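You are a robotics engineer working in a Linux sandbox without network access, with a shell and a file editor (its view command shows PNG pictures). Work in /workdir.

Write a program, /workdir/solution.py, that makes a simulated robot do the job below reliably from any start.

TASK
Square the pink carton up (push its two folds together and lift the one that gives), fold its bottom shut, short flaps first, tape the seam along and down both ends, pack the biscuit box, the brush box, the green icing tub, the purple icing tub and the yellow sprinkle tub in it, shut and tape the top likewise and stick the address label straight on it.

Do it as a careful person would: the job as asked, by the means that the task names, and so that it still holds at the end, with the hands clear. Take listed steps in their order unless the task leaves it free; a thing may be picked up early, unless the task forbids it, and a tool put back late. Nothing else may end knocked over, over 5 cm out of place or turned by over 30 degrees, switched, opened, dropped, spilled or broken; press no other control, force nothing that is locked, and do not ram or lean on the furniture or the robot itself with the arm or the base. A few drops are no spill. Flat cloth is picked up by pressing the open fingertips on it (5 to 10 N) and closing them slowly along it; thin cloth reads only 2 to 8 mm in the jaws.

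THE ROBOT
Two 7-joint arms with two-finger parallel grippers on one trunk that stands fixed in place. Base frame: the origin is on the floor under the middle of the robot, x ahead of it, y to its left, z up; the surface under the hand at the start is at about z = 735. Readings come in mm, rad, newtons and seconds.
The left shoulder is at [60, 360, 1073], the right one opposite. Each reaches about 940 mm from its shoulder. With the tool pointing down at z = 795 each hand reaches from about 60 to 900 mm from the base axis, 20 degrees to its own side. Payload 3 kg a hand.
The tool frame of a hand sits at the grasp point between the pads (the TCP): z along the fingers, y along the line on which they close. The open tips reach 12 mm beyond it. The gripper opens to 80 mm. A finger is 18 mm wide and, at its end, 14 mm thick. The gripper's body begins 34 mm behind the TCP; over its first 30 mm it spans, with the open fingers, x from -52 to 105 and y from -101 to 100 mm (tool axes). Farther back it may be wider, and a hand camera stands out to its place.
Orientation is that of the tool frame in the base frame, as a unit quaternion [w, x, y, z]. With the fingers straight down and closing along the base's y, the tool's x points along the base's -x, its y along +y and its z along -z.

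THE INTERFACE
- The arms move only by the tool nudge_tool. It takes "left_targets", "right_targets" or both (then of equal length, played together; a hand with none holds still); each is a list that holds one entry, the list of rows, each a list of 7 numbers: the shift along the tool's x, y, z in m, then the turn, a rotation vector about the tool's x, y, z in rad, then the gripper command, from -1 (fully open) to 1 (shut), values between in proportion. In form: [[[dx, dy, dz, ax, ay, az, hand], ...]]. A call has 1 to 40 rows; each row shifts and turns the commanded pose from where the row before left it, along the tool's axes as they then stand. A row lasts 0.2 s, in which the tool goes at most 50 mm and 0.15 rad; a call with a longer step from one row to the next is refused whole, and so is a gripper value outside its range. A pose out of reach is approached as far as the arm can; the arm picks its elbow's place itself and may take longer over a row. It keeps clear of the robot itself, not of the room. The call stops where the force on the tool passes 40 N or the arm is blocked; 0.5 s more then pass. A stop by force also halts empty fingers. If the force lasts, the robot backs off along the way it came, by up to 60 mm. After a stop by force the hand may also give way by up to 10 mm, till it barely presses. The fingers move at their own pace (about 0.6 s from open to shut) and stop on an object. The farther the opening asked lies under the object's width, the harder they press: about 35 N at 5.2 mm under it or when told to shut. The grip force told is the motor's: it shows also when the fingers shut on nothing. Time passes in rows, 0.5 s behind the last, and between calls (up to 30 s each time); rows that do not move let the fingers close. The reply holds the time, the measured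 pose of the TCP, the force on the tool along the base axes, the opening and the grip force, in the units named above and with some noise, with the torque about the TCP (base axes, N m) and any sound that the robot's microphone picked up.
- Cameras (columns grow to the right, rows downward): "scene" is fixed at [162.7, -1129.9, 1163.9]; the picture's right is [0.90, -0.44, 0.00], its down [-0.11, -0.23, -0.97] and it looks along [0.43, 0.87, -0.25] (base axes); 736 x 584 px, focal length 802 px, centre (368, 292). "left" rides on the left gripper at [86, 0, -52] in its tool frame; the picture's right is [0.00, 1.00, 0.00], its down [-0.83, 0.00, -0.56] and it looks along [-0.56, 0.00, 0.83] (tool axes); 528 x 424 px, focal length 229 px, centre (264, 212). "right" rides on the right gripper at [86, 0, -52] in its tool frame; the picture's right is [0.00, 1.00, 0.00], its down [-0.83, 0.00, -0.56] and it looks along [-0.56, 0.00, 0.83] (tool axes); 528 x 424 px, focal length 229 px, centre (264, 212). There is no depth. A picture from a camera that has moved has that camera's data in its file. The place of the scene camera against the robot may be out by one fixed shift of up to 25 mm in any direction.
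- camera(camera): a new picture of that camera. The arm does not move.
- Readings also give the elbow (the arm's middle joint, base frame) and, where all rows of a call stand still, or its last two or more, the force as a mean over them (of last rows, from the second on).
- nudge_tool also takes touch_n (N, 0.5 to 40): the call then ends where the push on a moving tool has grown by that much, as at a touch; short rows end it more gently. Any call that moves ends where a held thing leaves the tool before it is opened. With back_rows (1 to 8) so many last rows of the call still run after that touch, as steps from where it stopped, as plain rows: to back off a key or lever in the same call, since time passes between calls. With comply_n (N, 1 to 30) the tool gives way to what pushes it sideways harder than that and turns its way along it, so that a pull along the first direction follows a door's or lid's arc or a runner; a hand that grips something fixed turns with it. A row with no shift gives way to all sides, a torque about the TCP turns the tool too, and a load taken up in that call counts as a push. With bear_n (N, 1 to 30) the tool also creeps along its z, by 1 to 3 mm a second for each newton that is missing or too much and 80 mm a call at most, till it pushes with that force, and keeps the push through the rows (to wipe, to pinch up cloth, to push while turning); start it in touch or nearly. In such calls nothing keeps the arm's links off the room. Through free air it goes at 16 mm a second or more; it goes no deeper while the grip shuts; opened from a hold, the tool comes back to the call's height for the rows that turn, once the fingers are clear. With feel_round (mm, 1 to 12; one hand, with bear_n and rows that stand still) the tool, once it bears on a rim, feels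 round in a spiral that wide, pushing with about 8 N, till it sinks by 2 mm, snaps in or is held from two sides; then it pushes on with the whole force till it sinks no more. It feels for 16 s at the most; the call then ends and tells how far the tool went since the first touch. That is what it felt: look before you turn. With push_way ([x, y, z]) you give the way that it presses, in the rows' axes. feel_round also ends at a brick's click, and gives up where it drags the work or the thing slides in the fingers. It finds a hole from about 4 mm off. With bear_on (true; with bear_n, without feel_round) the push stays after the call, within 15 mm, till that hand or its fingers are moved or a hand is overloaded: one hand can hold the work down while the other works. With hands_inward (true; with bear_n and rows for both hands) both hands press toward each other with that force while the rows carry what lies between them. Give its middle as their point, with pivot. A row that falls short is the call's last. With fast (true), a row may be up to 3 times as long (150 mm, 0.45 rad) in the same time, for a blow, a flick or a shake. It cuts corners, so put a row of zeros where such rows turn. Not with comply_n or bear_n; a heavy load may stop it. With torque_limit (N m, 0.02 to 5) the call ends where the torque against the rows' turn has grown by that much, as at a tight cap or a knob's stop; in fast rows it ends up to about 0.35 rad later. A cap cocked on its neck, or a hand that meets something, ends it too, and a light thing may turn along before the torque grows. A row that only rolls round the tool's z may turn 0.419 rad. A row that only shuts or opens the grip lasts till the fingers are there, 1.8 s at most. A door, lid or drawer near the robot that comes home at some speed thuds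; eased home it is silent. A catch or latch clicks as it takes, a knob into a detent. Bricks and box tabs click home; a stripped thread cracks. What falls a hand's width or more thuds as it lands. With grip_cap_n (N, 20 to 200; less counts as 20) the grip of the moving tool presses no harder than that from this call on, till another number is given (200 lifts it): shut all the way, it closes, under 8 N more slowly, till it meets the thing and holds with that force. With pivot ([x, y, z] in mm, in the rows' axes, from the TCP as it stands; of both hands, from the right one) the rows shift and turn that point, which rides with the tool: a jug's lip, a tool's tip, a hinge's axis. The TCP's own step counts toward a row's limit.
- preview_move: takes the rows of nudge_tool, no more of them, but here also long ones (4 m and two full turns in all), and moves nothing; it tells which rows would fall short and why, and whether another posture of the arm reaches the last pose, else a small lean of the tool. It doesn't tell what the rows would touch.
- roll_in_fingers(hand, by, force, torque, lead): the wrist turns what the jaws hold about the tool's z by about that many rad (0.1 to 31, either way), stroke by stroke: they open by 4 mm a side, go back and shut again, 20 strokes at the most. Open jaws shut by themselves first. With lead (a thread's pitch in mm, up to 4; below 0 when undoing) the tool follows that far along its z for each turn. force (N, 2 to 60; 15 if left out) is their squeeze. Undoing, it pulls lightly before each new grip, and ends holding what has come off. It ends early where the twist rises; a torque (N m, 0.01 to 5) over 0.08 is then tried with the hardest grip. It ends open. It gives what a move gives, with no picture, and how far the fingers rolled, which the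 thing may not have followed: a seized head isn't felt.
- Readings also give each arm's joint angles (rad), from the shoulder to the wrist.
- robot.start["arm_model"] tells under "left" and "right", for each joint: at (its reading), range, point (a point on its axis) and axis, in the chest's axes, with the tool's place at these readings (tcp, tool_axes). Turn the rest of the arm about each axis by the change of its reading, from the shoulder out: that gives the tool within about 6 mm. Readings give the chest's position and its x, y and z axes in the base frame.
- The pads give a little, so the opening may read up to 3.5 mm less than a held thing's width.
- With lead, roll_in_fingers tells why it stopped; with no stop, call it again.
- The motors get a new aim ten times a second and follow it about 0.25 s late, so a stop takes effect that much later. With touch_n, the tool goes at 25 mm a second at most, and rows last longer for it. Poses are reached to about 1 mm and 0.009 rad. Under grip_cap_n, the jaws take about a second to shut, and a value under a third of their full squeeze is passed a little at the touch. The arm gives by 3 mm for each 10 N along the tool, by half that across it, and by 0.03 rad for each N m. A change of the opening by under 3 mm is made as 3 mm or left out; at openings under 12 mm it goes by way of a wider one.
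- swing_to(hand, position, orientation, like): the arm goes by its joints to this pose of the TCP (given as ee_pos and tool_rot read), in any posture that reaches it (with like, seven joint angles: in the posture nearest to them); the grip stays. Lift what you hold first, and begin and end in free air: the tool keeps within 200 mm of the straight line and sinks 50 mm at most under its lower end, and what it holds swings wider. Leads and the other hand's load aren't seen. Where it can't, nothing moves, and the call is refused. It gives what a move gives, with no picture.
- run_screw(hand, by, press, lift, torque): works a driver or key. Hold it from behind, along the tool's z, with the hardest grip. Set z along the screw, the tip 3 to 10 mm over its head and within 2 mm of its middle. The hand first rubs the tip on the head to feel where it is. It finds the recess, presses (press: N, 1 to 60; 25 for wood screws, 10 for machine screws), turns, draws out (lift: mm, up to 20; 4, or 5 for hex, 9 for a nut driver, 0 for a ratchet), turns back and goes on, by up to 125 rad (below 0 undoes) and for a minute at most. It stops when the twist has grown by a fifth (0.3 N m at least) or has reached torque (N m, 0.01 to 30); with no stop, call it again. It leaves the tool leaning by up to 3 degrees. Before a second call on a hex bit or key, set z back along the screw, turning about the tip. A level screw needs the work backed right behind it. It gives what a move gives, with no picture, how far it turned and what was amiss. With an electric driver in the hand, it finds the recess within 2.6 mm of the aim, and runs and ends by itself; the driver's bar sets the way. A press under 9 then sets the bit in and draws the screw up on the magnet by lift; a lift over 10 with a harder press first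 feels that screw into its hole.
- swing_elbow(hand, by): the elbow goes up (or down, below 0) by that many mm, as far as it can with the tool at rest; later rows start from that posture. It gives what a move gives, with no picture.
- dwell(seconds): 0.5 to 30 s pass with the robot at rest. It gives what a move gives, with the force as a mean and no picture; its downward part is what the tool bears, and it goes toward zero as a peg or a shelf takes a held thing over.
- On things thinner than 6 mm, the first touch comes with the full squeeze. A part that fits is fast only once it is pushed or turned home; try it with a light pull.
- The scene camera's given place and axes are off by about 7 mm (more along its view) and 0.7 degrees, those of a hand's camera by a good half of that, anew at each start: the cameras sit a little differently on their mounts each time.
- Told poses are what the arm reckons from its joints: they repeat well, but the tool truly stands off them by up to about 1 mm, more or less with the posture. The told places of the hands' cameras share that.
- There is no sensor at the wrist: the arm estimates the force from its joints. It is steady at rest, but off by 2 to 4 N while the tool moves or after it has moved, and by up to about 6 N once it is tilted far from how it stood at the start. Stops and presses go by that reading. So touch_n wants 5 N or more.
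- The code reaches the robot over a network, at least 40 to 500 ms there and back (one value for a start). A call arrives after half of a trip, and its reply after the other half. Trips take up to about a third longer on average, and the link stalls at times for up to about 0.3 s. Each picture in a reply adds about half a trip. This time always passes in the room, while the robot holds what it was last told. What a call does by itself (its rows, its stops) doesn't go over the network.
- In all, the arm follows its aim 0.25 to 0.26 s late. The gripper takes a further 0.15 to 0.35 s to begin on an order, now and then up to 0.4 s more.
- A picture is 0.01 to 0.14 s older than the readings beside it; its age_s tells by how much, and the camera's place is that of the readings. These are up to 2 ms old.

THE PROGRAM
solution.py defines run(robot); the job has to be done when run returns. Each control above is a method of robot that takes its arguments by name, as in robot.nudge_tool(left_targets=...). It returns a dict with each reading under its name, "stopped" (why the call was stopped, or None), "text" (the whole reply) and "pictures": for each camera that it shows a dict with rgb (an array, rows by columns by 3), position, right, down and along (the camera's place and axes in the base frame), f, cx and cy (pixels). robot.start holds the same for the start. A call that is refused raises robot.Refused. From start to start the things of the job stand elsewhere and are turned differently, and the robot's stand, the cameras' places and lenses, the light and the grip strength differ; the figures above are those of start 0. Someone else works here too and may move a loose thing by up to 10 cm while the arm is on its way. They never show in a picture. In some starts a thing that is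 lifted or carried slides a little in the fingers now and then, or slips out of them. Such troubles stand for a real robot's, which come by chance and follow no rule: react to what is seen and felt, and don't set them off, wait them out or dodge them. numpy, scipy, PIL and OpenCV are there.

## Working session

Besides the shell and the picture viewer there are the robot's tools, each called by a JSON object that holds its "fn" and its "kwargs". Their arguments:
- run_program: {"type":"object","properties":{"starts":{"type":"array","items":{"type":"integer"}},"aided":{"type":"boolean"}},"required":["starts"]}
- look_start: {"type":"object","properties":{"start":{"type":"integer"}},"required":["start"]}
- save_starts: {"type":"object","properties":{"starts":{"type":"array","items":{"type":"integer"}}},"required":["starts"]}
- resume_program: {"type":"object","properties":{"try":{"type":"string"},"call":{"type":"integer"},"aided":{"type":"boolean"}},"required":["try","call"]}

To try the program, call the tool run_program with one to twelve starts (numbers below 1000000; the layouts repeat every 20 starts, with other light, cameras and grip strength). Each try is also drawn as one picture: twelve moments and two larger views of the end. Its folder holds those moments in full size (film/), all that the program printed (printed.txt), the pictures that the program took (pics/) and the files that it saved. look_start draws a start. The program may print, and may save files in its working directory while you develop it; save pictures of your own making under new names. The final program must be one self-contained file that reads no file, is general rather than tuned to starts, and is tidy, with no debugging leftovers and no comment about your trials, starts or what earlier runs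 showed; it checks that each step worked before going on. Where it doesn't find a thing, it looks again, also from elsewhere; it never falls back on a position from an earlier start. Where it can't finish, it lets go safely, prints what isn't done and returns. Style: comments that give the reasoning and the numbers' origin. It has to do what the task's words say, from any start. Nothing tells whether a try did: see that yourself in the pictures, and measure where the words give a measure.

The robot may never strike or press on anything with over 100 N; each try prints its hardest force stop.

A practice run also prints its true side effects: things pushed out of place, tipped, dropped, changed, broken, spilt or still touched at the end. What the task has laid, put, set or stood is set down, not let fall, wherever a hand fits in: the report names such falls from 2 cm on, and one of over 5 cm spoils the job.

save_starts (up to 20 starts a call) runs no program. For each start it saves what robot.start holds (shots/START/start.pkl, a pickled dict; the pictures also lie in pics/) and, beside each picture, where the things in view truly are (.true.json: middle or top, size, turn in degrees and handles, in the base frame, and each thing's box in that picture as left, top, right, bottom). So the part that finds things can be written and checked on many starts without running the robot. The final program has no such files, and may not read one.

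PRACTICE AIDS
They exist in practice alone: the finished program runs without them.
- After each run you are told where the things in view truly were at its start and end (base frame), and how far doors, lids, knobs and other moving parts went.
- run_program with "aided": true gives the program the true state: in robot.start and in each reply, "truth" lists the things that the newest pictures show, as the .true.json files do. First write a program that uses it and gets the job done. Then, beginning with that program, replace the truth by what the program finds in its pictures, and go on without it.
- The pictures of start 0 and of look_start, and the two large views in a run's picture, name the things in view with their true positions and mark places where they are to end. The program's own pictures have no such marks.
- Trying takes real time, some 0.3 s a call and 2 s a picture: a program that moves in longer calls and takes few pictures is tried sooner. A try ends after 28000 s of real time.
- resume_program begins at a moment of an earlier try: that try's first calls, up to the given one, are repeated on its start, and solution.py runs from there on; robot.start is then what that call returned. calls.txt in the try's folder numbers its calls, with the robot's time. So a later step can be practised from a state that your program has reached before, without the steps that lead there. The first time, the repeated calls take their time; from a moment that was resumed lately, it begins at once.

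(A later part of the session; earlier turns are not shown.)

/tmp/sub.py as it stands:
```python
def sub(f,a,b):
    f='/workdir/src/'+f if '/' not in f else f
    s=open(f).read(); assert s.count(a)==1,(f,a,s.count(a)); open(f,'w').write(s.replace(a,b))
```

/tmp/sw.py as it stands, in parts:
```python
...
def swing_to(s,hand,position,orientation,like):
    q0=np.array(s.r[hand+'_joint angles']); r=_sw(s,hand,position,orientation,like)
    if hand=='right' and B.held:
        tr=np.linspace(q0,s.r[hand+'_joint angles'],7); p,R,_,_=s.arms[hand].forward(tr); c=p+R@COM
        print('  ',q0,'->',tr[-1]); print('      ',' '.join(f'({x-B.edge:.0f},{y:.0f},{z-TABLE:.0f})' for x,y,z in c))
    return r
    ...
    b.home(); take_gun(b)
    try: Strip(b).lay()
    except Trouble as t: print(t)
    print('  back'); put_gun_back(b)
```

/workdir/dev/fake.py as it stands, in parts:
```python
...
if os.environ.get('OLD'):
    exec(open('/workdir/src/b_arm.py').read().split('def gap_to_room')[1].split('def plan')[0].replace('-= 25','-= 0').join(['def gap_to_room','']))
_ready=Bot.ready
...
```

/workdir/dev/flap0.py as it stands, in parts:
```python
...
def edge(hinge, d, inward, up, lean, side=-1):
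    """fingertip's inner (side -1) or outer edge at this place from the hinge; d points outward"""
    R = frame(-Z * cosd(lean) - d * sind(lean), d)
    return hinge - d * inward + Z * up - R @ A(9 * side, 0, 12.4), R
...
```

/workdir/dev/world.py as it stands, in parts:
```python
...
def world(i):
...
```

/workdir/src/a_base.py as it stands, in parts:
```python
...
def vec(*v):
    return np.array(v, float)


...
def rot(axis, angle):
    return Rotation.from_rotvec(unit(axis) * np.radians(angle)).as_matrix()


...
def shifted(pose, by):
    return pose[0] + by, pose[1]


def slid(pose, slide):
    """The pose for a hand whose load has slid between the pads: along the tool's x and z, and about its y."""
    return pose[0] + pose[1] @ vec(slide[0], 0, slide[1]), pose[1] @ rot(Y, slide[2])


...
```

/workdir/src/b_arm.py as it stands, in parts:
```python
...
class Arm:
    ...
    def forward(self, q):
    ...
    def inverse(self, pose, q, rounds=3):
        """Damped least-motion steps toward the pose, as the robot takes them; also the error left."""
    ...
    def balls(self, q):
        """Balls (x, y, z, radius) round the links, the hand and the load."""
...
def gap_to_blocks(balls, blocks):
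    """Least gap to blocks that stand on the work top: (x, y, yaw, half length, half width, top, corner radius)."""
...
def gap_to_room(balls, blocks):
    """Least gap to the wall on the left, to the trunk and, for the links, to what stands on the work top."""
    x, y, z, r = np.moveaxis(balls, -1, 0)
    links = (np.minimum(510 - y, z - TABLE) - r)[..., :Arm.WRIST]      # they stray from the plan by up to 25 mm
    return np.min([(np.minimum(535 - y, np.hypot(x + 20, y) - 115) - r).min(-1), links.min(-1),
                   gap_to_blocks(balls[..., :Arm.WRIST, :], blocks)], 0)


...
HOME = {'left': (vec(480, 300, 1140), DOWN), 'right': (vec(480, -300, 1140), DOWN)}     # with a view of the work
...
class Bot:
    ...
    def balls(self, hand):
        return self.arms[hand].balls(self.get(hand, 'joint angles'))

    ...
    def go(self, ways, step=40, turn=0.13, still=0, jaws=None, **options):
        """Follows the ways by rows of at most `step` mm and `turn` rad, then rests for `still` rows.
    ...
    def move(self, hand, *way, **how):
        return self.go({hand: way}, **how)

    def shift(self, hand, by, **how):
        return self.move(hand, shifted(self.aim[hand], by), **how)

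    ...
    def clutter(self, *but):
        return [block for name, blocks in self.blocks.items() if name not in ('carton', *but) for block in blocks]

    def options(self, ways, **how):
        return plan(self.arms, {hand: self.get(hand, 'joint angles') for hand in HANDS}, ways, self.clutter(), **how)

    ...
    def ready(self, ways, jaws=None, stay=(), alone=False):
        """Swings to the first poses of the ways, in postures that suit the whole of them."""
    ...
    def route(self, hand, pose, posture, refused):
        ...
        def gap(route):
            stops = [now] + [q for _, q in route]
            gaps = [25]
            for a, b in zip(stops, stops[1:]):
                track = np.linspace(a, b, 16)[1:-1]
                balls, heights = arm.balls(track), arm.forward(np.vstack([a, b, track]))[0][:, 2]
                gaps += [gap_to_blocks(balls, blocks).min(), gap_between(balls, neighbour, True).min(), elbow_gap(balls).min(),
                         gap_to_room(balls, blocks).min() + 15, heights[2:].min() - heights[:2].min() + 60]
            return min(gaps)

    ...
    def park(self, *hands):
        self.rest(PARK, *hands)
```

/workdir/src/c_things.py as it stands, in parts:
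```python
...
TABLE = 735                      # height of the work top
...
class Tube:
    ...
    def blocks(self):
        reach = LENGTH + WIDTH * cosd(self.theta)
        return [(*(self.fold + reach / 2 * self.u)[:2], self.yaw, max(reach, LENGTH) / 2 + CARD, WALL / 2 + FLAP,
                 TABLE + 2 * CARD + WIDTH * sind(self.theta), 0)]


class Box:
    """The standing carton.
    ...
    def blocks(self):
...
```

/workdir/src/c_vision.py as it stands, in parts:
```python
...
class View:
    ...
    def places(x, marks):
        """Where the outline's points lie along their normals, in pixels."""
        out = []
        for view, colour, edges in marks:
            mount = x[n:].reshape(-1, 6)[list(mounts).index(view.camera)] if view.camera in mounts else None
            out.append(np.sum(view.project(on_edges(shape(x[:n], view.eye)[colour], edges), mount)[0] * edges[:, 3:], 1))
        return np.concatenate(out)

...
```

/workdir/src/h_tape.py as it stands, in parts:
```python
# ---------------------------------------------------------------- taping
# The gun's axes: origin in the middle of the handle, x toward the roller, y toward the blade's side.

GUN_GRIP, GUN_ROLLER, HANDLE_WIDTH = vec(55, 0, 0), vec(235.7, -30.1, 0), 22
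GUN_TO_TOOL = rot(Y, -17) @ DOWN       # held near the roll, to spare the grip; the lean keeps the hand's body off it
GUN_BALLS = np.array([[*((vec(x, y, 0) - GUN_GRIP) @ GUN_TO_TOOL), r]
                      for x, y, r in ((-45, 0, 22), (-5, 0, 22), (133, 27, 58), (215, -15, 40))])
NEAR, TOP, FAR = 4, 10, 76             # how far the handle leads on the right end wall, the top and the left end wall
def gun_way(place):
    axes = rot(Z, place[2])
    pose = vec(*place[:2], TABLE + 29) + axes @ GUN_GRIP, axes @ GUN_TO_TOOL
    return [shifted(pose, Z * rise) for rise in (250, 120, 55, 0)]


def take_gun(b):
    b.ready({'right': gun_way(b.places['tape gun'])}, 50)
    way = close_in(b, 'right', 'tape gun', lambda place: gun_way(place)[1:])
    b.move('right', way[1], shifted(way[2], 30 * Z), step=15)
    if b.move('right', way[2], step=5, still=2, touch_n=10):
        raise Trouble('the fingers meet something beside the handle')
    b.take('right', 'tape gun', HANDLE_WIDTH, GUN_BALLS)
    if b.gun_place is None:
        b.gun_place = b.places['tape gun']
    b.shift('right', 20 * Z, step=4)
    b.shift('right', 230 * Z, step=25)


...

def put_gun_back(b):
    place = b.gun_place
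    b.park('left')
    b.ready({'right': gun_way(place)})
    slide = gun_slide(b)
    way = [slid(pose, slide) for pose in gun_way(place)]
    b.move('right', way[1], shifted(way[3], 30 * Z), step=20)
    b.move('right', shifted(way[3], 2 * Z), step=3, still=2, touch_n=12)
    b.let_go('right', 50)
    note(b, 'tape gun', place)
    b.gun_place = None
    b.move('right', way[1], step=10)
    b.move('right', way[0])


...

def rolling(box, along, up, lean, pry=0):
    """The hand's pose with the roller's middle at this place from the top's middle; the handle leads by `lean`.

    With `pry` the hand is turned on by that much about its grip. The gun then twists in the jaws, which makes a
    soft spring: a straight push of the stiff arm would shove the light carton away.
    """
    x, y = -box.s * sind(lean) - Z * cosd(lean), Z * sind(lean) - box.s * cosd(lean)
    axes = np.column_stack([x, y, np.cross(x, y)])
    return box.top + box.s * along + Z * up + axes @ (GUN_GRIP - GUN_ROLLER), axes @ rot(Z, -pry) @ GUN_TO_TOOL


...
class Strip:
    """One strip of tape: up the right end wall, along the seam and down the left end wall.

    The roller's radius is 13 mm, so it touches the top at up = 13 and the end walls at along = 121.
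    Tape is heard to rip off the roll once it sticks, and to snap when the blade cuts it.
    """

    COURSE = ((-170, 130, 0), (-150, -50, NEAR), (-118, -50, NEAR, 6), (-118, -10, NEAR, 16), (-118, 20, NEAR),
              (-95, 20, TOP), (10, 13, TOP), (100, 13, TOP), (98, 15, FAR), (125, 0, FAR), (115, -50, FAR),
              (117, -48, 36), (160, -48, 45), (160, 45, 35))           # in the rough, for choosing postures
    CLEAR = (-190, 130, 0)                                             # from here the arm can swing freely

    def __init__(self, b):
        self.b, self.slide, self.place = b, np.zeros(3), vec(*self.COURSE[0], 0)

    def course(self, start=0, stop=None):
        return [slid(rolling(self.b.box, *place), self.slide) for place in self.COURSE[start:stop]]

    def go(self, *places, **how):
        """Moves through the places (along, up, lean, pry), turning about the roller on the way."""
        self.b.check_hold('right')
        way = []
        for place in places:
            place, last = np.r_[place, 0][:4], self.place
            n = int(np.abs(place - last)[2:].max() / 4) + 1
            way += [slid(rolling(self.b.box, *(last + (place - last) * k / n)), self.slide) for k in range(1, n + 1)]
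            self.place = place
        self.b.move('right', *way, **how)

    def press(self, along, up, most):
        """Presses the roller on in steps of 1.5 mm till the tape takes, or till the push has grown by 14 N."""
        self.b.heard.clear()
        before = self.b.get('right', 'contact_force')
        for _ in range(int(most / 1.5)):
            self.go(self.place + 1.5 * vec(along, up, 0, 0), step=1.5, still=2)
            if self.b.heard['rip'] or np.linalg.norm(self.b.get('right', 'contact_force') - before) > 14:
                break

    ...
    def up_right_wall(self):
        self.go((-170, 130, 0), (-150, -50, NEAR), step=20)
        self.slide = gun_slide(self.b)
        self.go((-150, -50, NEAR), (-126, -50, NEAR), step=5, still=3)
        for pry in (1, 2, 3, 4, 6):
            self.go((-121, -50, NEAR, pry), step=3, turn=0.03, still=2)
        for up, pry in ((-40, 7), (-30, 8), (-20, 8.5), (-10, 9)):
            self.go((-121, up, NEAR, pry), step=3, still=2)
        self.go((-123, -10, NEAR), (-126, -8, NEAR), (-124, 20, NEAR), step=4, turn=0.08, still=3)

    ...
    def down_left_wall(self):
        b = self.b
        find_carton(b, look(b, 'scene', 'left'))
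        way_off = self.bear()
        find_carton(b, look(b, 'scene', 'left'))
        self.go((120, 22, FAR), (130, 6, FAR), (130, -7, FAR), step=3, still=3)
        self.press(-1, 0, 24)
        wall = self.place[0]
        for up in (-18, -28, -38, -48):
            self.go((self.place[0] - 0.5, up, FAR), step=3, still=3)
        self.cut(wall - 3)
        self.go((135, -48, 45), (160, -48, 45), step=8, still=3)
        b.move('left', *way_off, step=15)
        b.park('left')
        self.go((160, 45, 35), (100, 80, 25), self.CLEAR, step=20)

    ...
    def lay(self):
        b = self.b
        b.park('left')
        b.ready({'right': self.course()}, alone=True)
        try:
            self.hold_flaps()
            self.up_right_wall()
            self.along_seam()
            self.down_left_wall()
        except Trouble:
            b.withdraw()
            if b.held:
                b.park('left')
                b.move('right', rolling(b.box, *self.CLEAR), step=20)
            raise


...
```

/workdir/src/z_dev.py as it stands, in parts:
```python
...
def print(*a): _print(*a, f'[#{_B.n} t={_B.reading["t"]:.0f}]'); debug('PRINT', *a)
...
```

View /workdir/runs/096_start431/film.png

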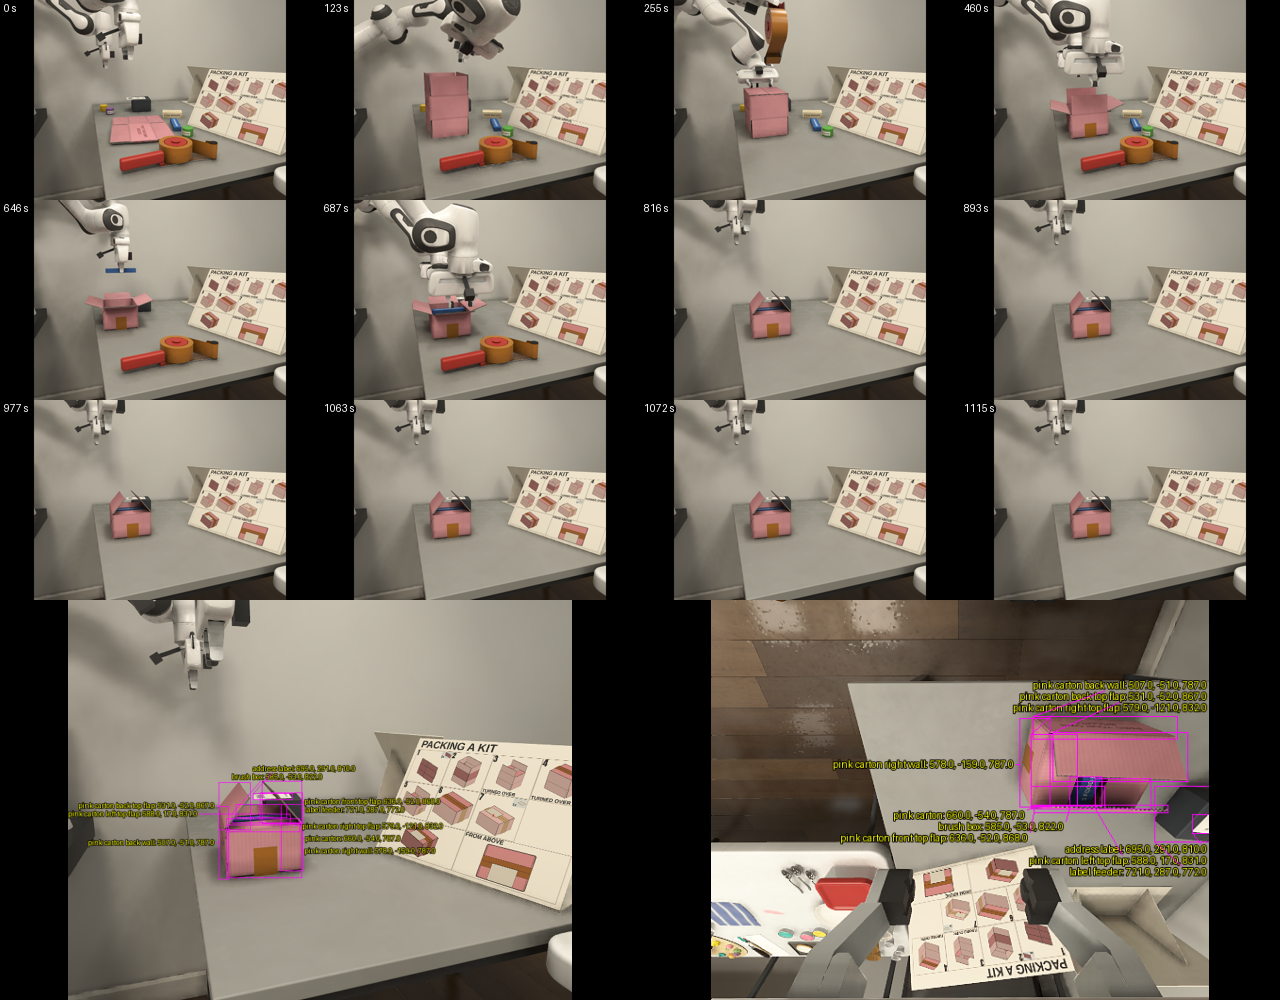

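```bash
cd /workdir; grep -l "tape gun has slipped" runs/0[6-9]*/printed.txt | while read f; do d=$(dirname $f); echo "$d: $(grep -c 'tape gun has slipped' $f) $(grep -m3 -i 'gun' $f | cut -c1-70 | tr '\n' '|')"; done | head -40; cat /tmp/pn.py; sed -n 1,60p src/z_dev.py
```

```text
runs/075_start110: 1 While taping the bottom: the tape gun has slipped out of the hand. [#1|While taping the bottom: the tape gun is not seen. [#145 t=258]|While taping the bottom: the tape gun is not seen. [#170 t=295]|
runs/077_start127: 1 While taping the bottom: the tape gun has slipped out of the hand. [#1|
runs/078_start138: 1 While taping the top: the tape gun has slipped out of the hand. [#428 |
runs/085_start300: 1 While taping the top: the tape gun has slipped out of the hand.|
runs/085_start303: 2 While taping the bottom: the tape gun has slipped out of the hand.|While taping the top: the tape gun has slipped out of the hand.|While taping the top: the tape gun is not seen.|
runs/085_start305: 1 While taping the top: the tape gun has slipped out of the hand.|
runs/088_start314: 1 While taping the bottom: the tape gun has slipped out of the hand. [#1|
runs/088_start319: 1 While taping the top: the tape gun has slipped out of the hand. [#529 |
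runs/091_start412: 1 While taping the top: the tape gun has slipped out of the hand.|
runs/091_start415: 1 While taping the top: the tape gun has slipped out of the hand.|
runs/091_start420: 1 While taping the top: the tape gun has slipped out of the hand.|The tape gun has been dropped and is not seen, so it is not put back.|
runs/096_start424: 1 While taping the top: the tape gun has slipped out of the hand.|The tape gun has been dropped and is not seen, so it is not put back.|
runs/096_start427: 1 While taping the top: the tape gun has slipped out of the hand.|
runs/096_start430: 1 While taping the bottom: the tape gun has slipped out of the hand.|The tape gun has been dropped and is not seen, so it is not put back.|While taping the top: the tape gun has been moved.|
runs/096_start431: 1 While taping the top: the tape gun has slipped out of the hand.|While taping the top: the tape gun is not seen.|While taping the top: the tape gun is not seen.|
runs/096_start433: 1 While taping the bottom: the tape gun has slipped out of the hand.|
import sys,glob,os
def pics_of(run):
    calls=[l.split() for l in open(f'/workdir/runs/{run}/calls.txt')]
    cams=[int(c[0]) for c in calls if c[3]=='camera']
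    pics=sorted(p for p in glob.glob(f'/workdir/runs/{run}/pics/*.png') if not os.path.basename(p).startswith('000'))
    return calls,dict(zip(cams,pics)),len(cams),len(pics)
if __name__=='__main__':
    import re
    for run in sys.argv[1:]:
        calls,m,a,b=pics_of(run); s=''.join(c[3][0] for c in calls); print(run,a,b)
        for x in re.finditer('n{14,}sn(s+)(cc|n)',s):
            k=x.start(2)
            print('  ',k+1,len(x[1]),' '.join(f"{c[3][0]}{float(c[1])-float(p[1]):.1f}" for p,c in zip(calls[x.start(1)-3:k+9],calls[x.start(1)-2:k+10])), os.path.basename(m.get(k+1,'')))


# ---- development only
import json, time, traceback
np.set_printoptions(precision=1, suppress=True, linewidth=200)
_LOG = open('log.txt', 'w'); _LOOKS = open('looks.jsonl', 'w')
def debug(*a):
    _LOG.write(' '.join(str(x) for x in a) + '\n'); _LOG.flush()
_print = print
def print(*a): _print(*a, f'[#{_B.n} t={_B.reading["t"]:.0f}]'); debug('PRINT', *a)
def _wrap(owner, name):
    def deco(new):
        old = owner[name] if isinstance(owner, dict) else getattr(owner, name)
        f = lambda *a, **k: new(old, *a, **k)
        owner.__setitem__(name, f) if isinstance(owner, dict) else setattr(owner, name, f)
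    return deco
G = globals()
@_wrap(Bot, '__init__')
def _(old, self, robot):
    global _B
    old(self, robot); self.truth = {}; self.n = 0; self.step = ''; _B = self
@_wrap(Bot, 'call')
def _(old, b, control, **kw):
    try: rep = old(b, control, **kw)
    except Trouble as e:
        debug('   >>', str(e)[:200]); raise
    b.n += 1
    for t in rep.get('truth') or []: b.truth[t['name']] = t
    if control != 'camera':
        hs = [h for h in HANDS if h + '_targets' in kw or kw.get('hand') == h]
        where = '<'.join(f.name for f in traceback.extract_stack()[::-1] if f.name not in ('_', '<lambda>', 'call', 'go', 'move', 'shift', 'run', 'carry_out', '<genexpr>', 'swing', 'leg'))
        debug(f"#{b.n} {b.reading['t']:.0f}s", '<'.join(where.split('<')[:2]), *(f"{h[0].upper()}{b.get(h,'ee_pos').round().astype(int)} F{b.get(h,'contact_force').round().astype(int)} w{b.get(h,'grip_width')}" for h in hs))
    for l in rep['text'].split('\n'):
        if not any(l.startswith(k) for k in ('t:', 'left_', 'right_', 'chest', 'left joints', 'right joints', 'taken', 'hardest press', 'stops so far')): debug('   >>', l[:300])
    return rep
@_wrap(Bot, 'route')
def _(old, b, hand, *a):
    gap, route = old(b, hand, *a)
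    if gap < 12: debug('   route', hand, len(route), round(gap))
    return gap, route
@_wrap(Bot, 'ready')
def _(old, b, ways, jaws=None, **k):
    s = b.score(ways, **k)
    if s < 0.12: debug('   ready score', round(s, 2))
    return old(b, ways, jaws, **k)
@_wrap(G, 'look')
def _(old, b, *cams, **k):
    b.truth = {}; V = old(b, *cams, **k)
    _LOOKS.write(json.dumps({'n': b.n, 'kind': traceback.extract_stack()[-3].name, 'step': b.step, 'cams': cams or CAMERAS, 'truth': b.truth, 'mounts': b.mounts,
                             'reading': {k: v for k, v in b.reading.items() if k.startswith(('left_', 'right_')) or k == 't'}}, default=lambda a: np.asarray(a).tolist()) + '\n'); _LOOKS.flush()
    return V
_FITS = []
@_wrap(G, 'fit')
def _(old, *a, **k):
    r = old(*a, **k); _FITS.append(f'{r[1]:.2f}/{r[2]}'); return r
def _fits():
    s = ' '.join(_FITS); _FITS.clear(); return s
def true_carton(T, standing):
    th = ([T[n]['now'] for n in T if n.endswith(('left wall', 'right wall'))] + [180 - T[n]['now'] for n in T if n.endswith('back wall')] + [np.nan])[0]
    if 'pink carton' not in T: return None
```

```bash
cd /workdir; for d in 075_start110 077_start127 078_start138 088_start314 088_start319; do echo == $d; grep -B3 -m1 "PRINT.*tape gun has slipped" runs/$d/log.txt | cut -c1-150; done; python3 - <<'E'
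import re
for run in '085_start300 085_start303 085_start305 091_start412 091_start415 091_start420 096_start424 096_start427 096_start430 096_start431 096_start433'.split():
    calls=[l.split() for l in open(f'/workdir/runs/{run}/calls.txt')]
    s=''.join(c[3][0] for c in calls)
    print(run, [ (m.start(), s[m.start()-4:m.start()]+'|'+s[m.end()-3:m.end()+14]) for m in re.finditer('n{14,}',s)])
E
OMP_NUM_THREADS=1 timeout 300 python3 /tmp/sw.py 11 0 | cut -c1-200
```

```text
== 075_start110
#118 218s ready<rest L[ 580  420 1200] F[0 1 1] w79.6
#119 221s ready<put_gun_back R[ 552 -390 1014] F[0 0 0] w0.0
#120 223s jaws<let_go R[ 552 -390 1014] F[0 0 0] w49.9
PRINT While taping the bottom: the tape gun has slipped out of the hand.
== 077_start127
#184 348s ready<put_gun_back R[ 496 -398 1014] F[ 1 -1 -5] w22.0
   #186 held tape gun [ 2.7 -2.5 -0.4] 0.48/43 0.48/43 0.48/43 true [-2.1  0.4  1.9]
   >> the tape gun has slipped out of the hand
PRINT While taping the bottom: the tape gun has slipped out of the hand.
== 078_start138
#427 836s jaws<take R[ 529 -394  764] F[1 0 1] w22.0
#428 838s take_gun<seal R[ 529 -394  785] F[ 0  0 -4] w22.0
   >> the tape gun has slipped out of the hand
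PRINT While taping the top: the tape gun has slipped out of the hand.
== 088_start314
#130 234s jaws<take R[ 422 -413  763] F[0 1 2] w22.0
#131 236s take_gun<seal R[ 421 -413  783] F[ 0  0 -4] w22.0
   >> the tape gun has slipped out of the hand
PRINT While taping the bottom: the tape gun has slipped out of the hand.
== 088_start319
#527 946s travel<ready R[ 540 -292 1014] F[-2  0 -1] w22.0
   #529 held tape gun [-1.2  2.  -1.3] 0.81/26 true [-1.8 -0.9  1.5]
   >> the tape gun has slipped out of the hand
PRINT While taping the top: the tape gun has slipped out of the hand.
085_start300 [(158, 'nncc|nnnsnsccnnnnnsscc'), (461, 'nncc|nnnsnsccnnnnnsscc'), (529, 'nnns|nnnssccc')]
085_start303 [(198, 'nncc|nnnsnsccnnnnnsscc')]
085_start305 [(176, 'nncc|nnnsnsccnnnnnsscc'), (545, 'nnns|nnnssccc')]
091_start412 [(167, 'nncc|nnnsnsccnnnnnsscc'), (623, 'nncc|nnnsnsccnnnnnsscc'), (687, 'nnns|nnnssccc')]
091_start415 [(167, 'nncc|nnnsnsccnnnnnsscc'), (518, 'nncc|nnnsnsccnnssccccc'), (584, 'nnns|nnnssccc')]
091_start420 [(166, 'nncc|nnnsnssssssssccnn'), (559, 'nncc|nnnsnssscccssccss'), (639, 'nnns|nnnssccc')]
096_start424 [(156, 'nncc|nnnsnsccnnnnnsscc'), (485, 'nncc|nnnsnssscccssccss'), (664, 'nnns|nnnssccc')]
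096_start427 [(168, 'nncc|nnnsnssssssccnnnn'), (472, 'nncc|nnnsnnnccnsnnccnn'), (498, 'nncc|nnnsnsssssccnnssc'), (600, 'nnns|nnnssccc')]
096_start430 [(166, 'nncc|nnnsnsccnnsscccss')]
096_start431 [(181, 'nncc|nnnsnsccnnnnnsscc')]
096_start433 [(178, 'nncc|nnnsnsssssccnnnnn'), (571, 'nncc|nnnsnsssssccnnnnn'), (642, 'nnns|nnnssccc')]
layout 11 up False edge 484 gun [ 547. -414.    6.] box [570.  -45.  911.5]
   [ 0.1 -0.1 -0.2  2.4  0.1  0.5 -0.3] -> [ 0.2 -0.4 -0.1  2.4 -2.1  0.2 -1. ]
       (192,-390,279) (192,-349,320) (180,-308,353) (159,-274,375) (132,-253,390) (107,-247,401) (86,-255,415)
  back
   [ 0.3 -0.5 -0.2  2.4 -2.1  0.2 -1.1] -> [ 0.  -0.1 -0.1  2.4  0.1  0.5 -0.3]
       (86,-275,415) (105,-264,401) (130,-266,389) (156,-283,374) (178,-314,352) (191,-352,320) (192,-390,279)
layout 11 up True edge 484 gun [ 547. -414.    6.] box [570. -55. 839.]
   [ 0.1 -0.1 -0.2  2.4  0.1  0.5 -0.3] -> [ 0.5 -0.4 -0.3  2.5 -2.4  0.3 -0.8]
       (192,-390,279) (182,-347,300) (164,-308,314) (140,-280,321) (116,-264,326) (97,-261,332) (86,-265,343)
  back
   [ 0.6 -0.4 -0.5  2.5 -2.4  0.3 -0.8] -> [ 0.  -0.1 -0.1  2.4  0.1  0.5 -0.3]
       (86,-285,342) (96,-279,334) (114,-280,329) (138,-292,325) (162,-316,317) (181,-350,302) (192,-390,279)
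layout 0 up False edge 413 gun [ 544. -407.    3.] box [510.  -45.  911.5]
   [ 0.1 -0.1 -0.2  2.4  0.1  0.5 -0.2] -> [-0.2 -0.7  0.3  2.5 -2.2 -0.  -0.8]
       (260,-390,279) (263,-352,342) (248,-306,393) (217,-264,423) (176,-236,432) (134,-232,425) (97,-255,415)
  back
   [ 0.  -0.6  0.   2.5 -2.1  0.1 -1. ] -> [-0.1 -0.1  0.   2.4  0.1  0.5 -0.2]
       (97,-275,415) (131,-258,412) (170,-260,408) (208,-280,397) (239,-314,372) (257,-354,332) (260,-390,279)
layout 0 up True edge 413 gun [ 544. -407.    3.] box [510. -55. 839.]
   [ 0.1 -0.1 -0.2  2.4  0.1  0.5 -0.2] -> [-0.  -0.6  0.2  2.6 -2.5  0.2 -0.5]
       (260,-390,279) (252,-346,315) (231,-300,341) (199,-262,353) (161,-241,352) (125,-242,345) (97,-265,343)
  back
   [ 0.2 -0.6 -0.   2.6 -2.5  0.2 -0.6] -> [ 0.1 -0.1 -0.1  2.4  0.1  0.5 -0.2]
       (97,-285,342) (123,-265,341) (157,-262,344) (194,-278,343) (226,-309,333) (249,-350,311) (260,-390,279)
```

```bash
cd /workdir; cp -r src /tmp/src_v3b; python3 - <<'E'
exec(open('/tmp/sub.py').read())
sub('h_tape.py','''# The gun's axes: origin in the middle of the handle, x toward the roller, y toward the blade's side.
''','''# The gun's axes: origin in the middle of the handle, x toward the roller, y toward the blade's side.
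# It is heavy and would tumble far, so it is carried low and well in from the work top's edge.
''')
sub('h_tape.py','''    b.shift('right', 230 * Z, step=25)
''','''    b.shift('right', 100 * Z, step=25)
''')
sub('h_tape.py','''def put_gun_back(b):
    place = b.gun_place
    b.park('left')
    b.ready({'right': gun_way(place)})
''','''def put_gun_back(b, slide=(0, 0, 0)):
    place = b.gun_place
    b.park('left')
    b.ready({'right': [slid(pose, slide) for pose in gun_way(place)[1:]]})
''')
sub('h_tape.py','''def rolling(box, along, up, lean, pry=0):''','''def rolling(box, along, up, lean, pry=0, across=0):''')
sub('h_tape.py','''    return box.top + box.s * along + Z * up + axes @ (GUN_GRIP - GUN_ROLLER), axes @ rot(Z, -pry) @ GUN_TO_TOOL
''','''    roller = box.top + box.s * along + box.f * across + Z * up
    return roller + axes @ (GUN_GRIP - GUN_ROLLER), axes @ rot(Z, -pry) @ GUN_TO_TOOL
''')
sub('h_tape.py','''    COURSE = ((-170, 130, 0), (-150, -50, NEAR), (-118, -50, NEAR, 6), (-118, -10, NEAR, 16), (-118, 20, NEAR),
              (-95, 20, TOP), (10, 13, TOP), (100, 13, TOP), (98, 15, FAR), (125, 0, FAR), (115, -50, FAR),
              (117, -48, 36), (160, -48, 45), (160, 45, 35))           # in the rough, for choosing postures
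    CLEAR = (-190, 130, 0)                                             # from here the arm can swing freely

    def __init__(self, b):
        self.b, self.slide, self.place = b, np.zeros(3), vec(*self.COURSE[0], 0)
''','''    CLEAR = (-200, 0, 0, 0, 110)           # here the arm can swing freely and hides nothing of the carton
    BACK = ((160, 45, 35), (100, 60, 25, 0, 80), (-170, 50, 0, 0, 110), CLEAR)
    COURSE = (CLEAR, (-150, -50, NEAR), (-118, -50, NEAR, 6), (-118, -10, NEAR, 16), (-118, 20, NEAR),
              (-95, 20, TOP), (10, 13, TOP), (100, 13, TOP), (98, 15, FAR), (125, 0, FAR), (115, -50, FAR),
              (117, -48, 36), (160, -48, 45), *BACK)                   # in the rough, for choosing postures

    def __init__(self, b):
        self.b, self.slide, self.place = b, np.zeros(3), vec(*self.CLEAR)
''')
sub('h_tape.py','''        """Moves through the places (along, up, lean, pry), turning about the roller on the way."""''','''        """Moves through places as `rolling` takes them, turning about the roller on the way."""''')
sub('h_tape.py','''            place, last = np.r_[place, 0][:4], self.place
            n = int(np.abs(place - last)[2:].max() / 4) + 1''','''            place, last = np.r_[place, 0, 0][:5], self.place
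            n = int(np.abs(place - last)[2:4].max() / 4) + 1''')
sub('h_tape.py','vec(along, up, 0, 0), step=1.5','vec(along, up, 0, 0, 0), step=1.5')
sub('h_tape.py','''        self.go((-170, 130, 0), (-150, -50, NEAR), step=20)''','''        self.go(self.CLEAR, (-165, -45, NEAR, 0, 70), (-150, -50, NEAR), step=20)''')
sub('h_tape.py','''        self.go((160, 45, 35), (100, 80, 25), self.CLEAR, step=20)''','''        self.go(*self.BACK, step=20)''')
sub('h_tape.py','''                b.move('right', rolling(b.box, *self.CLEAR), step=20)
            raise
''','''                b.move('right', shifted(self.course(0, 1)[0], 130 * Z), step=20)
            raise
        put_gun_back(b, self.slide)
''')
sub('h_tape.py','''    Strip(b).lay()
    put_gun_back(b)
''','''    Strip(b).lay()
''')
sub('b_arm.py','''                         gap_to_room(balls, blocks).min() + 15, heights[2:].min() - heights[:2].min() + 60]''','''                         gap_to_room(balls, blocks).min() + 15, heights[2:].min() - heights[:2].min() + 60,
                         (balls[..., 2] - balls[..., 3]).min() - TABLE - 20]''')
E
grep -n "def slid" -A8 src/*.py; python3 - <<'E'
s=open('/tmp/sw.py').read()
s=s.replace("print('  ',q0,'->',tr[-1]); print('      ',","bl=s.arms[hand].balls(np.linspace(q0,tr[-1],30)); print('  ',q0,'->',tr[-1],'table',round((bl[...,2]-bl[...,3]).min()-TABLE),'carton',round(gap_to_blocks(bl,B.blocks['carton']).min()),'things',round(gap_to_blocks(bl,B.clutter()).min()),'xmax',round((bl[...,0]+bl[...,3]).max())); print('      ',")
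s=s.replace("    print('  back'); put_gun_back(b)","")
open('/tmp/sw.py','w').write(s)
E
dev/b.sh; OMP_NUM_THREADS=1 timeout 300 python3 /tmp/sw.py 11 0 17 | cut -c1-200
```

```text
src/a_base.py:70:def slid(pose, slide):
src/a_base.py-71-    """The pose for a hand whose load has slid between the pads: along the tool's x and z, and about its y."""
src/a_base.py-72-    return pose[0] + pose[1] @ vec(slide[0], 0, slide[1]), pose[1] @ rot(Y, slide[2])
src/a_base.py-73-
src/a_base.py-74-
src/a_base.py-75-def steps_between(a, b, step, turn):
src/a_base.py-76-    """How many steps of at most `step` mm and `turn` rad lead from one pose to the other."""
src/a_base.py-77-    angle = Rotation.from_matrix(a[1].T @ b[1]).magnitude()
src/a_base.py-78-    return int(max(1, np.ceil(max(np.linalg.norm(b[0] - a[0]) / step, angle / turn) - 1e-6)))
--
src/i_pack.py:68:def slide_by(b, hand, name, way_for, opening, move):
src/i_pack.py-69-    """Comes down on top of a thing by this way and slides it along the work top."""
src/i_pack.py-70-    b.park(other(hand))
src/i_pack.py-71-    b.ready({hand: way_for(b.places[name])}, opening)
src/i_pack.py-72-    start = close_in(b, hand, name, way_for)[-1]
src/i_pack.py-73-    b.drag(hand, start, shifted(start, move))
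src/i_pack.py-74-    note(b, name, b.places[name] + move)
src/i_pack.py-75-    if not find(b, name, look(b, hand)):
src/i_pack.py-76-        raise Trouble(f'the {name} is not seen')
layout 11 up False edge 484 gun [ 547. -414.    6.] box [570.  -45.  911.5]
   [ 0.   0.2 -0.1  2.4  0.3  0.2 -0.5] -> [ 0.2 -0.4 -0.   2.3 -0.   1.2  0.2] table 136 carton 124 things 243 xmax 637
       (192,-390,149) (191,-357,189) (180,-329,230) (162,-307,270) (136,-293,309) (105,-287,347) (68,-290,383)
   [ 0.2 -0.4 -0.   2.3 -0.   1.2  0.2] -> [ 0.1  0.   0.1  2.2 -2.8  0.3 -0.3] table 327 carton 137 things 324 xmax 714
       (68,-290,383) (124,-335,397) (173,-342,416) (207,-319,417) (220,-288,390) (214,-271,341) (196,-285,285)
   [-0.1  0.   0.2  2.2 -2.8  0.3 -0.3] -> [ 0.2 -0.4 -0.   2.3 -0.   1.2  0.2] table 327 carton 173 things 324 xmax 714
       (196,-285,285) (214,-271,341) (220,-287,390) (207,-318,417) (173,-341,417) (124,-335,398) (68,-290,383)
   [ 0.2 -0.4 -0.   2.3 -0.   1.2  0.2] -> [-0.5  0.3  0.4  2.4 -0.1  0.2 -0.1] table 136 carton 150 things 243 xmax 636
       (68,-290,383) (107,-308,344) (139,-328,302) (162,-347,259) (178,-365,218) (187,-379,180) (192,-390,149)
layout 11 up True edge 484 gun [ 547. -414.    6.] box [570. -55. 839.]
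   low 0.03 ['<module>', 'lay']
   [ 0.   0.2 -0.1  2.4  0.3  0.2 -0.5] -> [ 0.2 -0.4 -0.   2.3 -0.   1.2  0.2] table 136 carton 152 things 430 xmax 637
       (192,-390,149) (191,-357,189) (180,-329,230) (162,-307,270) (136,-293,309) (105,-287,347) (68,-290,383)
   [ 0.2 -0.4 -0.   2.3 -0.   1.2  0.2] -> [-0.7  0.2  0.8  2.2 -2.8  0.5 -0.4] table 255 carton 137 things 430 xmax 717
       (68,-290,383) (115,-343,373) (161,-359,366) (196,-348,343) (213,-323,303) (210,-302,255) (196,-295,213)
   low 0.03 ['lay', 'hold_flaps']
   [-1.   0.3  1.1  2.3 -2.8  0.6 -0.5] -> [ 0.2 -0.4 -0.   2.3 -0.   1.2  0.2] table 255 carton 173 things 430 xmax 717
       (196,-295,213) (203,-307,230) (203,-330,266) (188,-352,307) (156,-361,341) (113,-342,362) (68,-290,383)
   [ 0.2 -0.4 -0.   2.3 -0.   1.2  0.2] -> [-0.6  0.3  0.5  2.4 -0.2  0.2 -0.1] table 136 carton 172 things 430 xmax 635
       (68,-290,383) (108,-311,343) (139,-333,301) (162,-353,257) (178,-370,215) (187,-382,178) (192,-390,149)
layout 0 up False edge 413 gun [ 544. -407.    3.] box [510.  -45.  911.5]
   [ 0.   0.2 -0.1  2.4  0.3  0.2 -0.4] -> [ 0.1 -0.4  0.   2.3  0.   1.2  0.1] table 136 carton 123 things 185 xmax 635
       (260,-390,149) (259,-359,188) (250,-333,229) (232,-312,269) (207,-298,308) (176,-291,346) (139,-290,383)
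   [ 0.1 -0.4  0.   2.3  0.   1.2  0.1] -> [ 0.8 -0.2 -0.7  2.4 -2.7  0.4 -0.5] table 327 carton 137 things 327 xmax 669
       (139,-290,383) (177,-332,388) (211,-343,395) (234,-328,392) (240,-303,370) (229,-283,331) (207,-285,285)
   [ 0.8 -0.2 -0.6  2.4 -2.7  0.4 -0.5] -> [ 0.1 -0.4  0.   2.3  0.   1.2  0.1] table 328 carton 174 things 328 xmax 669
       (207,-285,286) (229,-282,332) (241,-301,371) (236,-328,393) (213,-343,397) (178,-333,389) (139,-290,383)
   [ 0.1 -0.4  0.   2.3  0.   1.2  0.1] -> [-0.1  0.2  0.   2.4  0.2  0.2 -0.3] table 136 carton 143 things 185 xmax 634
       (139,-290,383) (176,-296,346) (208,-307,307) (232,-322,268) (249,-342,228) (259,-365,188) (260,-390,149)
layout 0 up True edge 413 gun [ 544. -407.    3.] box [510. -55. 839.]
   low 0.0 ['<module>', 'lay']
   [ 0.   0.2 -0.1  2.4  0.3  0.2 -0.4] -> [ 0.1 -0.4  0.   2.3  0.   1.2  0.1] table 136 carton 148 things 430 xmax 635
       (260,-390,149) (259,-359,188) (250,-333,229) (232,-312,269) (207,-298,308) (176,-291,346) (139,-290,383)
   [ 0.1 -0.4  0.   2.3  0.   1.2  0.1] -> [ 0.1 -0.   0.1  2.4 -2.9  0.5 -0.2] table 255 carton 137 things 430 xmax 671
       (139,-290,383) (174,-345,372) (211,-364,370) (238,-351,357) (248,-323,324) (236,-299,272) (207,-295,213)
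   low 0.0 ['lay', 'hold_flaps']
   [-0.  -0.   0.2  2.4 -2.9  0.5 -0.2] -> [ 0.1 -0.4  0.   2.3  0.   1.2  0.1] table 255 carton 173 things 430 xmax 671
       (207,-295,213) (236,-299,272) (248,-323,324) (238,-352,358) (211,-364,370) (175,-345,372) (139,-290,383)
   [ 0.1 -0.4  0.   2.3  0.   1.2  0.1] -> [-0.5  0.2  0.4  2.4 -0.2  0.2 -0. ] table 136 carton 167 things 430 xmax 633
       (139,-290,383) (178,-311,344) (209,-332,302) (232,-351,260) (248,-368,219) (257,-381,182) (260,-390,149)
layout 17 up False edge 482 gun [ 587. -388.    8.] box [570.  -45.  911.5]
   [ 0.1  0.3 -0.1  2.3  0.3  0.2 -0.4] -> [ 0.1 -0.4  0.   2.3  0.   1.2  0.1] table 136 carton 109 things 185 xmax 674
       (232,-360,149) (222,-334,192) (205,-312,235) (180,-297,276) (148,-288,314) (111,-285,350) (69,-290,383)
   [ 0.1 -0.4  0.   2.3  0.   1.2  0.1] -> [-0.   0.   0.2  2.2 -2.8  0.3 -0.3] table 327 carton 137 things 321 xmax 714
       (69,-290,383) (124,-336,397) (173,-344,415) (207,-321,415) (221,-290,389) (216,-273,341) (198,-285,285)
   [-0.2  0.   0.4  2.2 -2.8  0.3 -0.3] -> [ 0.1 -0.4  0.   2.3  0.   1.2  0.1] table 327 carton 173 things 321 xmax 714
       (197,-285,285) (215,-272,339) (221,-289,387) (207,-320,414) (173,-343,415) (124,-337,397) (69,-290,383)
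   [ 0.1 -0.4  0.   2.3  0.   1.2  0.1] -> [-0.4  0.3  0.3  2.3 -0.2  0.2 -0.1] table 136 carton 128 things 185 xmax 674
       (69,-290,383) (113,-304,347) (151,-318,308) (181,-331,267) (204,-343,226) (221,-353,185) (232,-360,149)
layout 17 up True edge 482 gun [ 587. -388.    8.] box [570. -55. 839.]
   low 0.03 ['<module>', 'lay']
   [ 0.1  0.3 -0.1  2.3  0.3  0.2 -0.4] -> [ 0.1 -0.4  0.   2.3  0.   1.2  0.1] table 136 carton 130 things 430 xmax 674
       (232,-360,149) (222,-334,192) (205,-312,235) (180,-297,276) (148,-288,314) (111,-285,350) (69,-290,383)
   [ 0.1 -0.4  0.   2.3  0.   1.2  0.1] -> [-0.7  0.2  0.8  2.2 -2.8  0.5 -0.4] table 255 carton 137 things 421 xmax 717
       (69,-290,383) (116,-344,371) (161,-362,363) (196,-350,341) (213,-325,302) (211,-303,255) (198,-295,213)
   low 0.03 ['lay', 'hold_flaps']
   [-1.   0.3  1.1  2.3 -2.8  0.6 -0.5] -> [ 0.1 -0.4  0.   2.3  0.   1.2  0.1] table 255 carton 173 things 421 xmax 717
       (198,-295,213) (204,-309,230) (204,-332,265) (188,-355,306) (156,-363,338) (114,-343,360) (69,-290,383)
   [ 0.1 -0.4  0.   2.3  0.   1.2  0.1] -> [-0.6  0.4  0.5  2.3 -0.4  0.3  0.1] table 136 carton 149 things 430 xmax 674
       (69,-290,383) (114,-312,345) (152,-332,304) (181,-347,260) (204,-356,217) (220,-360,179) (232,-360,149)
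```

```bash
cd /workdir; cat > /tmp/sw2.py <<'E'
exec(open('/workdir/dev/world.py').read())
COM=(vec(130,10,0)-GUN_GRIP)@GUN_TO_TOOL
def trial(i,up,CL,rise):
    b=WORLDS[i]; arm=b.arms['right']; arm.load=GUN_BALLS
    box=BOX[i,up]; b.box=box; b.blocks['carton']=box.blocks()
    place=b.places['tape gun']; p0=shifted(gun_way(place)[3],rise*Z)
    q=arm.inverse(HOME['right'],arm.zero[None],30)[0]
    b.reading['right_joint angles']=q[0]
    o=b.options({'right':gun_way(place)},alone=True); q=o[0][1]['right'][None]
    for pose in gun_way(place)[1:]+[p0]: q=arm.inverse(pose,q,20)[0]
    q0=q[0]; b.reading['right_joint angles']=q0
    course=[rolling(box,*c) for c in (CL,*Strip.COURSE[1:14])]
    o=b.options({'right':course},alone=True)
    if not o: return 'none'
    sc,q1=o[0][0],o[0][1]['right']
    tr=np.linspace(q0,q1,20); p,R,_,_=arm.forward(tr); c=p+R@COM; bl=arm.balls(tr)
    return f"s{sc:5.2f} q{q1} sink{min(p[0,2],p[-1,2])-p[:,2].min():3.0f} tab{(bl[...,2]-bl[...,3]).min()-TABLE:4.0f} cart{gap_to_blocks(bl,b.blocks['carton']).min():4.0f} room{gap_to_room(bl,b.clutter('tape gun')).min():4.0f} xmax{(bl[...,0]+bl[...,3]).max():4.0f} H{c[:,2].max()-TABLE:4.0f} edge{c[:,0].min()-b.edge:4.0f}"
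WORLDS={i:world(i) for i in (0,11)}; BOX={}
for i,b in WORLDS.items():
    b.blocks.pop('tape gun')
    for up in (False,True):
        BOX[i,up]=Box({0:510,11:570}[i],-55,90,up,0,(90,90,60,60))
for CL in eval(sys.argv[1]):
    print(CL)
    for i,up in BOX: print('   ',i,int(up),trial(i,up,CL,int(sys.argv[2])))
E
OMP_NUM_THREADS=1 timeout 500 python3 /tmp/sw2.py "[(-170,130,0),(-200,0,0,0,110),(-200,50,0,0,110),(-200,50,0,0,70),(-200,100,0,0,110),(-260,30,0,0,110),(-200,30,-30,0,110)]" 120
```

```text
(-170, 130, 0)
    0 0 s 0.33 q[-0.2 -0.6  0.3  2.5 -2.4 -0.1 -0.6] sink  0 tab  91 cart  75 room 125 xmax 816 H 415 edge  97
    0 1 s 0.28 q[ 0.  -0.6  0.2  2.6 -2.5  0.2 -0.5] sink  0 tab  91 cart  65 room 166 xmax 804 H 343 edge  97
    11 0 s 0.34 q[ 0.5 -0.5 -0.3  2.4 -2.1  0.2 -1.2] sink  0 tab  91 cart  30 room 188 xmax 809 H 415 edge  86
    11 1 s 0.23 q[ 0.6 -0.4 -0.4  2.5 -2.4  0.4 -0.8] sink  0 tab  91 cart  43 room 189 xmax 806 H 343 edge  84
(-200, 0, 0, 0, 110)
    0 0 s 0.17 q[ 0.8 -0.2 -0.7  2.4 -2.7  0.4 -0.5] sink  0 tab  91 cart   0 room 187 xmax 804 H 285 edge 190
    0 1 s 0.00 q[ 0.1 -0.   0.1  2.4 -2.9  0.5 -0.2] sink  0 tab  61 cart   8 room 188 xmax 800 H 213 edge 175
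    11 0 s 0.33 q[-1.4  0.8  1.6  2.3 -2.5  0.7 -1.3] sink 72 tab -12 cart -82 room 203 xmax 802 H 285 edge  52
    11 1 s 0.03 q[-0.7  0.2  0.8  2.2 -2.8  0.5 -0.4] sink  0 tab  57 cart -13 room 203 xmax 805 H 213 edge 140
(-200, 50, 0, 0, 110)
    0 0 s 0.28 q[ 0.7 -0.3 -0.6  2.3 -2.6  0.3 -0.7] sink  0 tab  91 cart  -1 room 188 xmax 809 H 335 edge 198
    0 1 s 0.10 q[ 0.7 -0.2 -0.6  2.4 -2.8  0.4 -0.4] sink  0 tab  91 cart   4 room 187 xmax 803 H 263 edge 186
    11 0 s 0.15 q[ 0.7 -0.  -0.6  2.1 -2.7  0.2 -0.5] sink  0 tab  91 cart  -9 room 186 xmax 820 H 335 edge 180
    11 1 s 0.03 q[-0.5  0.1  0.6  2.2 -2.8  0.4 -0.3] sink  0 tab  91 cart -11 room 196 xmax 810 H 263 edge 162
(-200, 50, 0, 0, 70)
    0 0 s 0.28 q[ 0.7 -0.4 -0.5  2.5 -2.5  0.3 -0.8] sink  0 tab  91 cart -20 room 189 xmax 804 H 335 edge 163
    0 1 s 0.15 q[ 0.7 -0.3 -0.6  2.5 -2.7  0.5 -0.5] sink  0 tab  91 cart  -8 room 188 xmax 801 H 263 edge 153
    11 0 s 0.29 q[ 0.8 -0.2 -0.7  2.3 -2.6  0.3 -0.7] sink  0 tab  91 cart -24 room 188 xmax 812 H 335 edge 145
    11 1 s 0.09 q[ 1.  -0.1 -0.9  2.3 -2.8  0.4 -0.4] sink  0 tab  91 cart  -6 room 185 xmax 806 H 263 edge 133
(-200, 100, 0, 0, 110)
    0 0 s 0.31 q[ 0.1 -0.3 -0.   2.2 -2.5  0.1 -0.6] sink  0 tab  91 cart  33 room 187 xmax 818 H 385 edge 207
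    0 1 s 0.19 q[ 0.5 -0.2 -0.4  2.3 -2.7  0.3 -0.5] sink  0 tab  91 cart  27 room 189 xmax 808 H 313 edge 196
    11 0 s 0.29 q[ 0.6 -0.1 -0.6  2.1 -2.5  0.1 -0.7] sink  0 tab  91 cart  26 room 188 xmax 826 H 385 edge 190
    11 1 s 0.10 q[ 0.3 -0.  -0.2  2.1 -2.8  0.3 -0.3] sink  0 tab  91 cart  22 room 188 xmax 817 H 313 edge 176
(-260, 30, 0, 0, 110)
    0 0 s 0.08 q[ 0.9 -0.3 -0.9  2.4 -2.8  0.3 -0.6] sink  0 tab  91 cart  28 room 188 xmax 809 H 315 edge 197
    0 1 s-0.56 q[ 1.4 -0.5 -1.4  2.5 -2.8  0.5 -0.8] sink  0 tab  91 cart  71 room 187 xmax 804 H 263 edge 183
    11 0 s 0.33 q[-1.6  0.8  1.7  2.3 -2.5  0.6 -1.3] sink 62 tab   6 cart -70 room 203 xmax 802 H 315 edge  77
    11 1 s 0.11 q[-1.5  0.7  1.5  2.3 -2.8  0.6 -1. ] sink 49 tab   5 cart -34 room 203 xmax 802 H 243 edge  86
(-200, 30, -30, 0, 110)
    0 0 s-0.26 q[ 1.4 -0.9 -1.4  2.4 -2.9  0.4 -0.6] sink  0 tab  91 cart  80 room 189 xmax 813 H 375 edge 196
    0 1 s-0.55 q[-1.7  1.7  1.5  2.5 -2.8  0.7 -1.5] sink219 tab-144 cart -66 room  73 xmax 799 H 208 edge -52
    11 0 s-0.20 q[ 1.6 -0.9 -1.6  2.2 -2.9  0.4 -0.6] sink  0 tab  91 cart  80 room 189 xmax 823 H 426 edge 167
    11 1 s-0.37 q[-1.6  1.7  1.5  2.3 -2.8  0.6 -1.5] sink203 tab-120 cart -72 room  85 xmax 802 H 208 edge -62
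```

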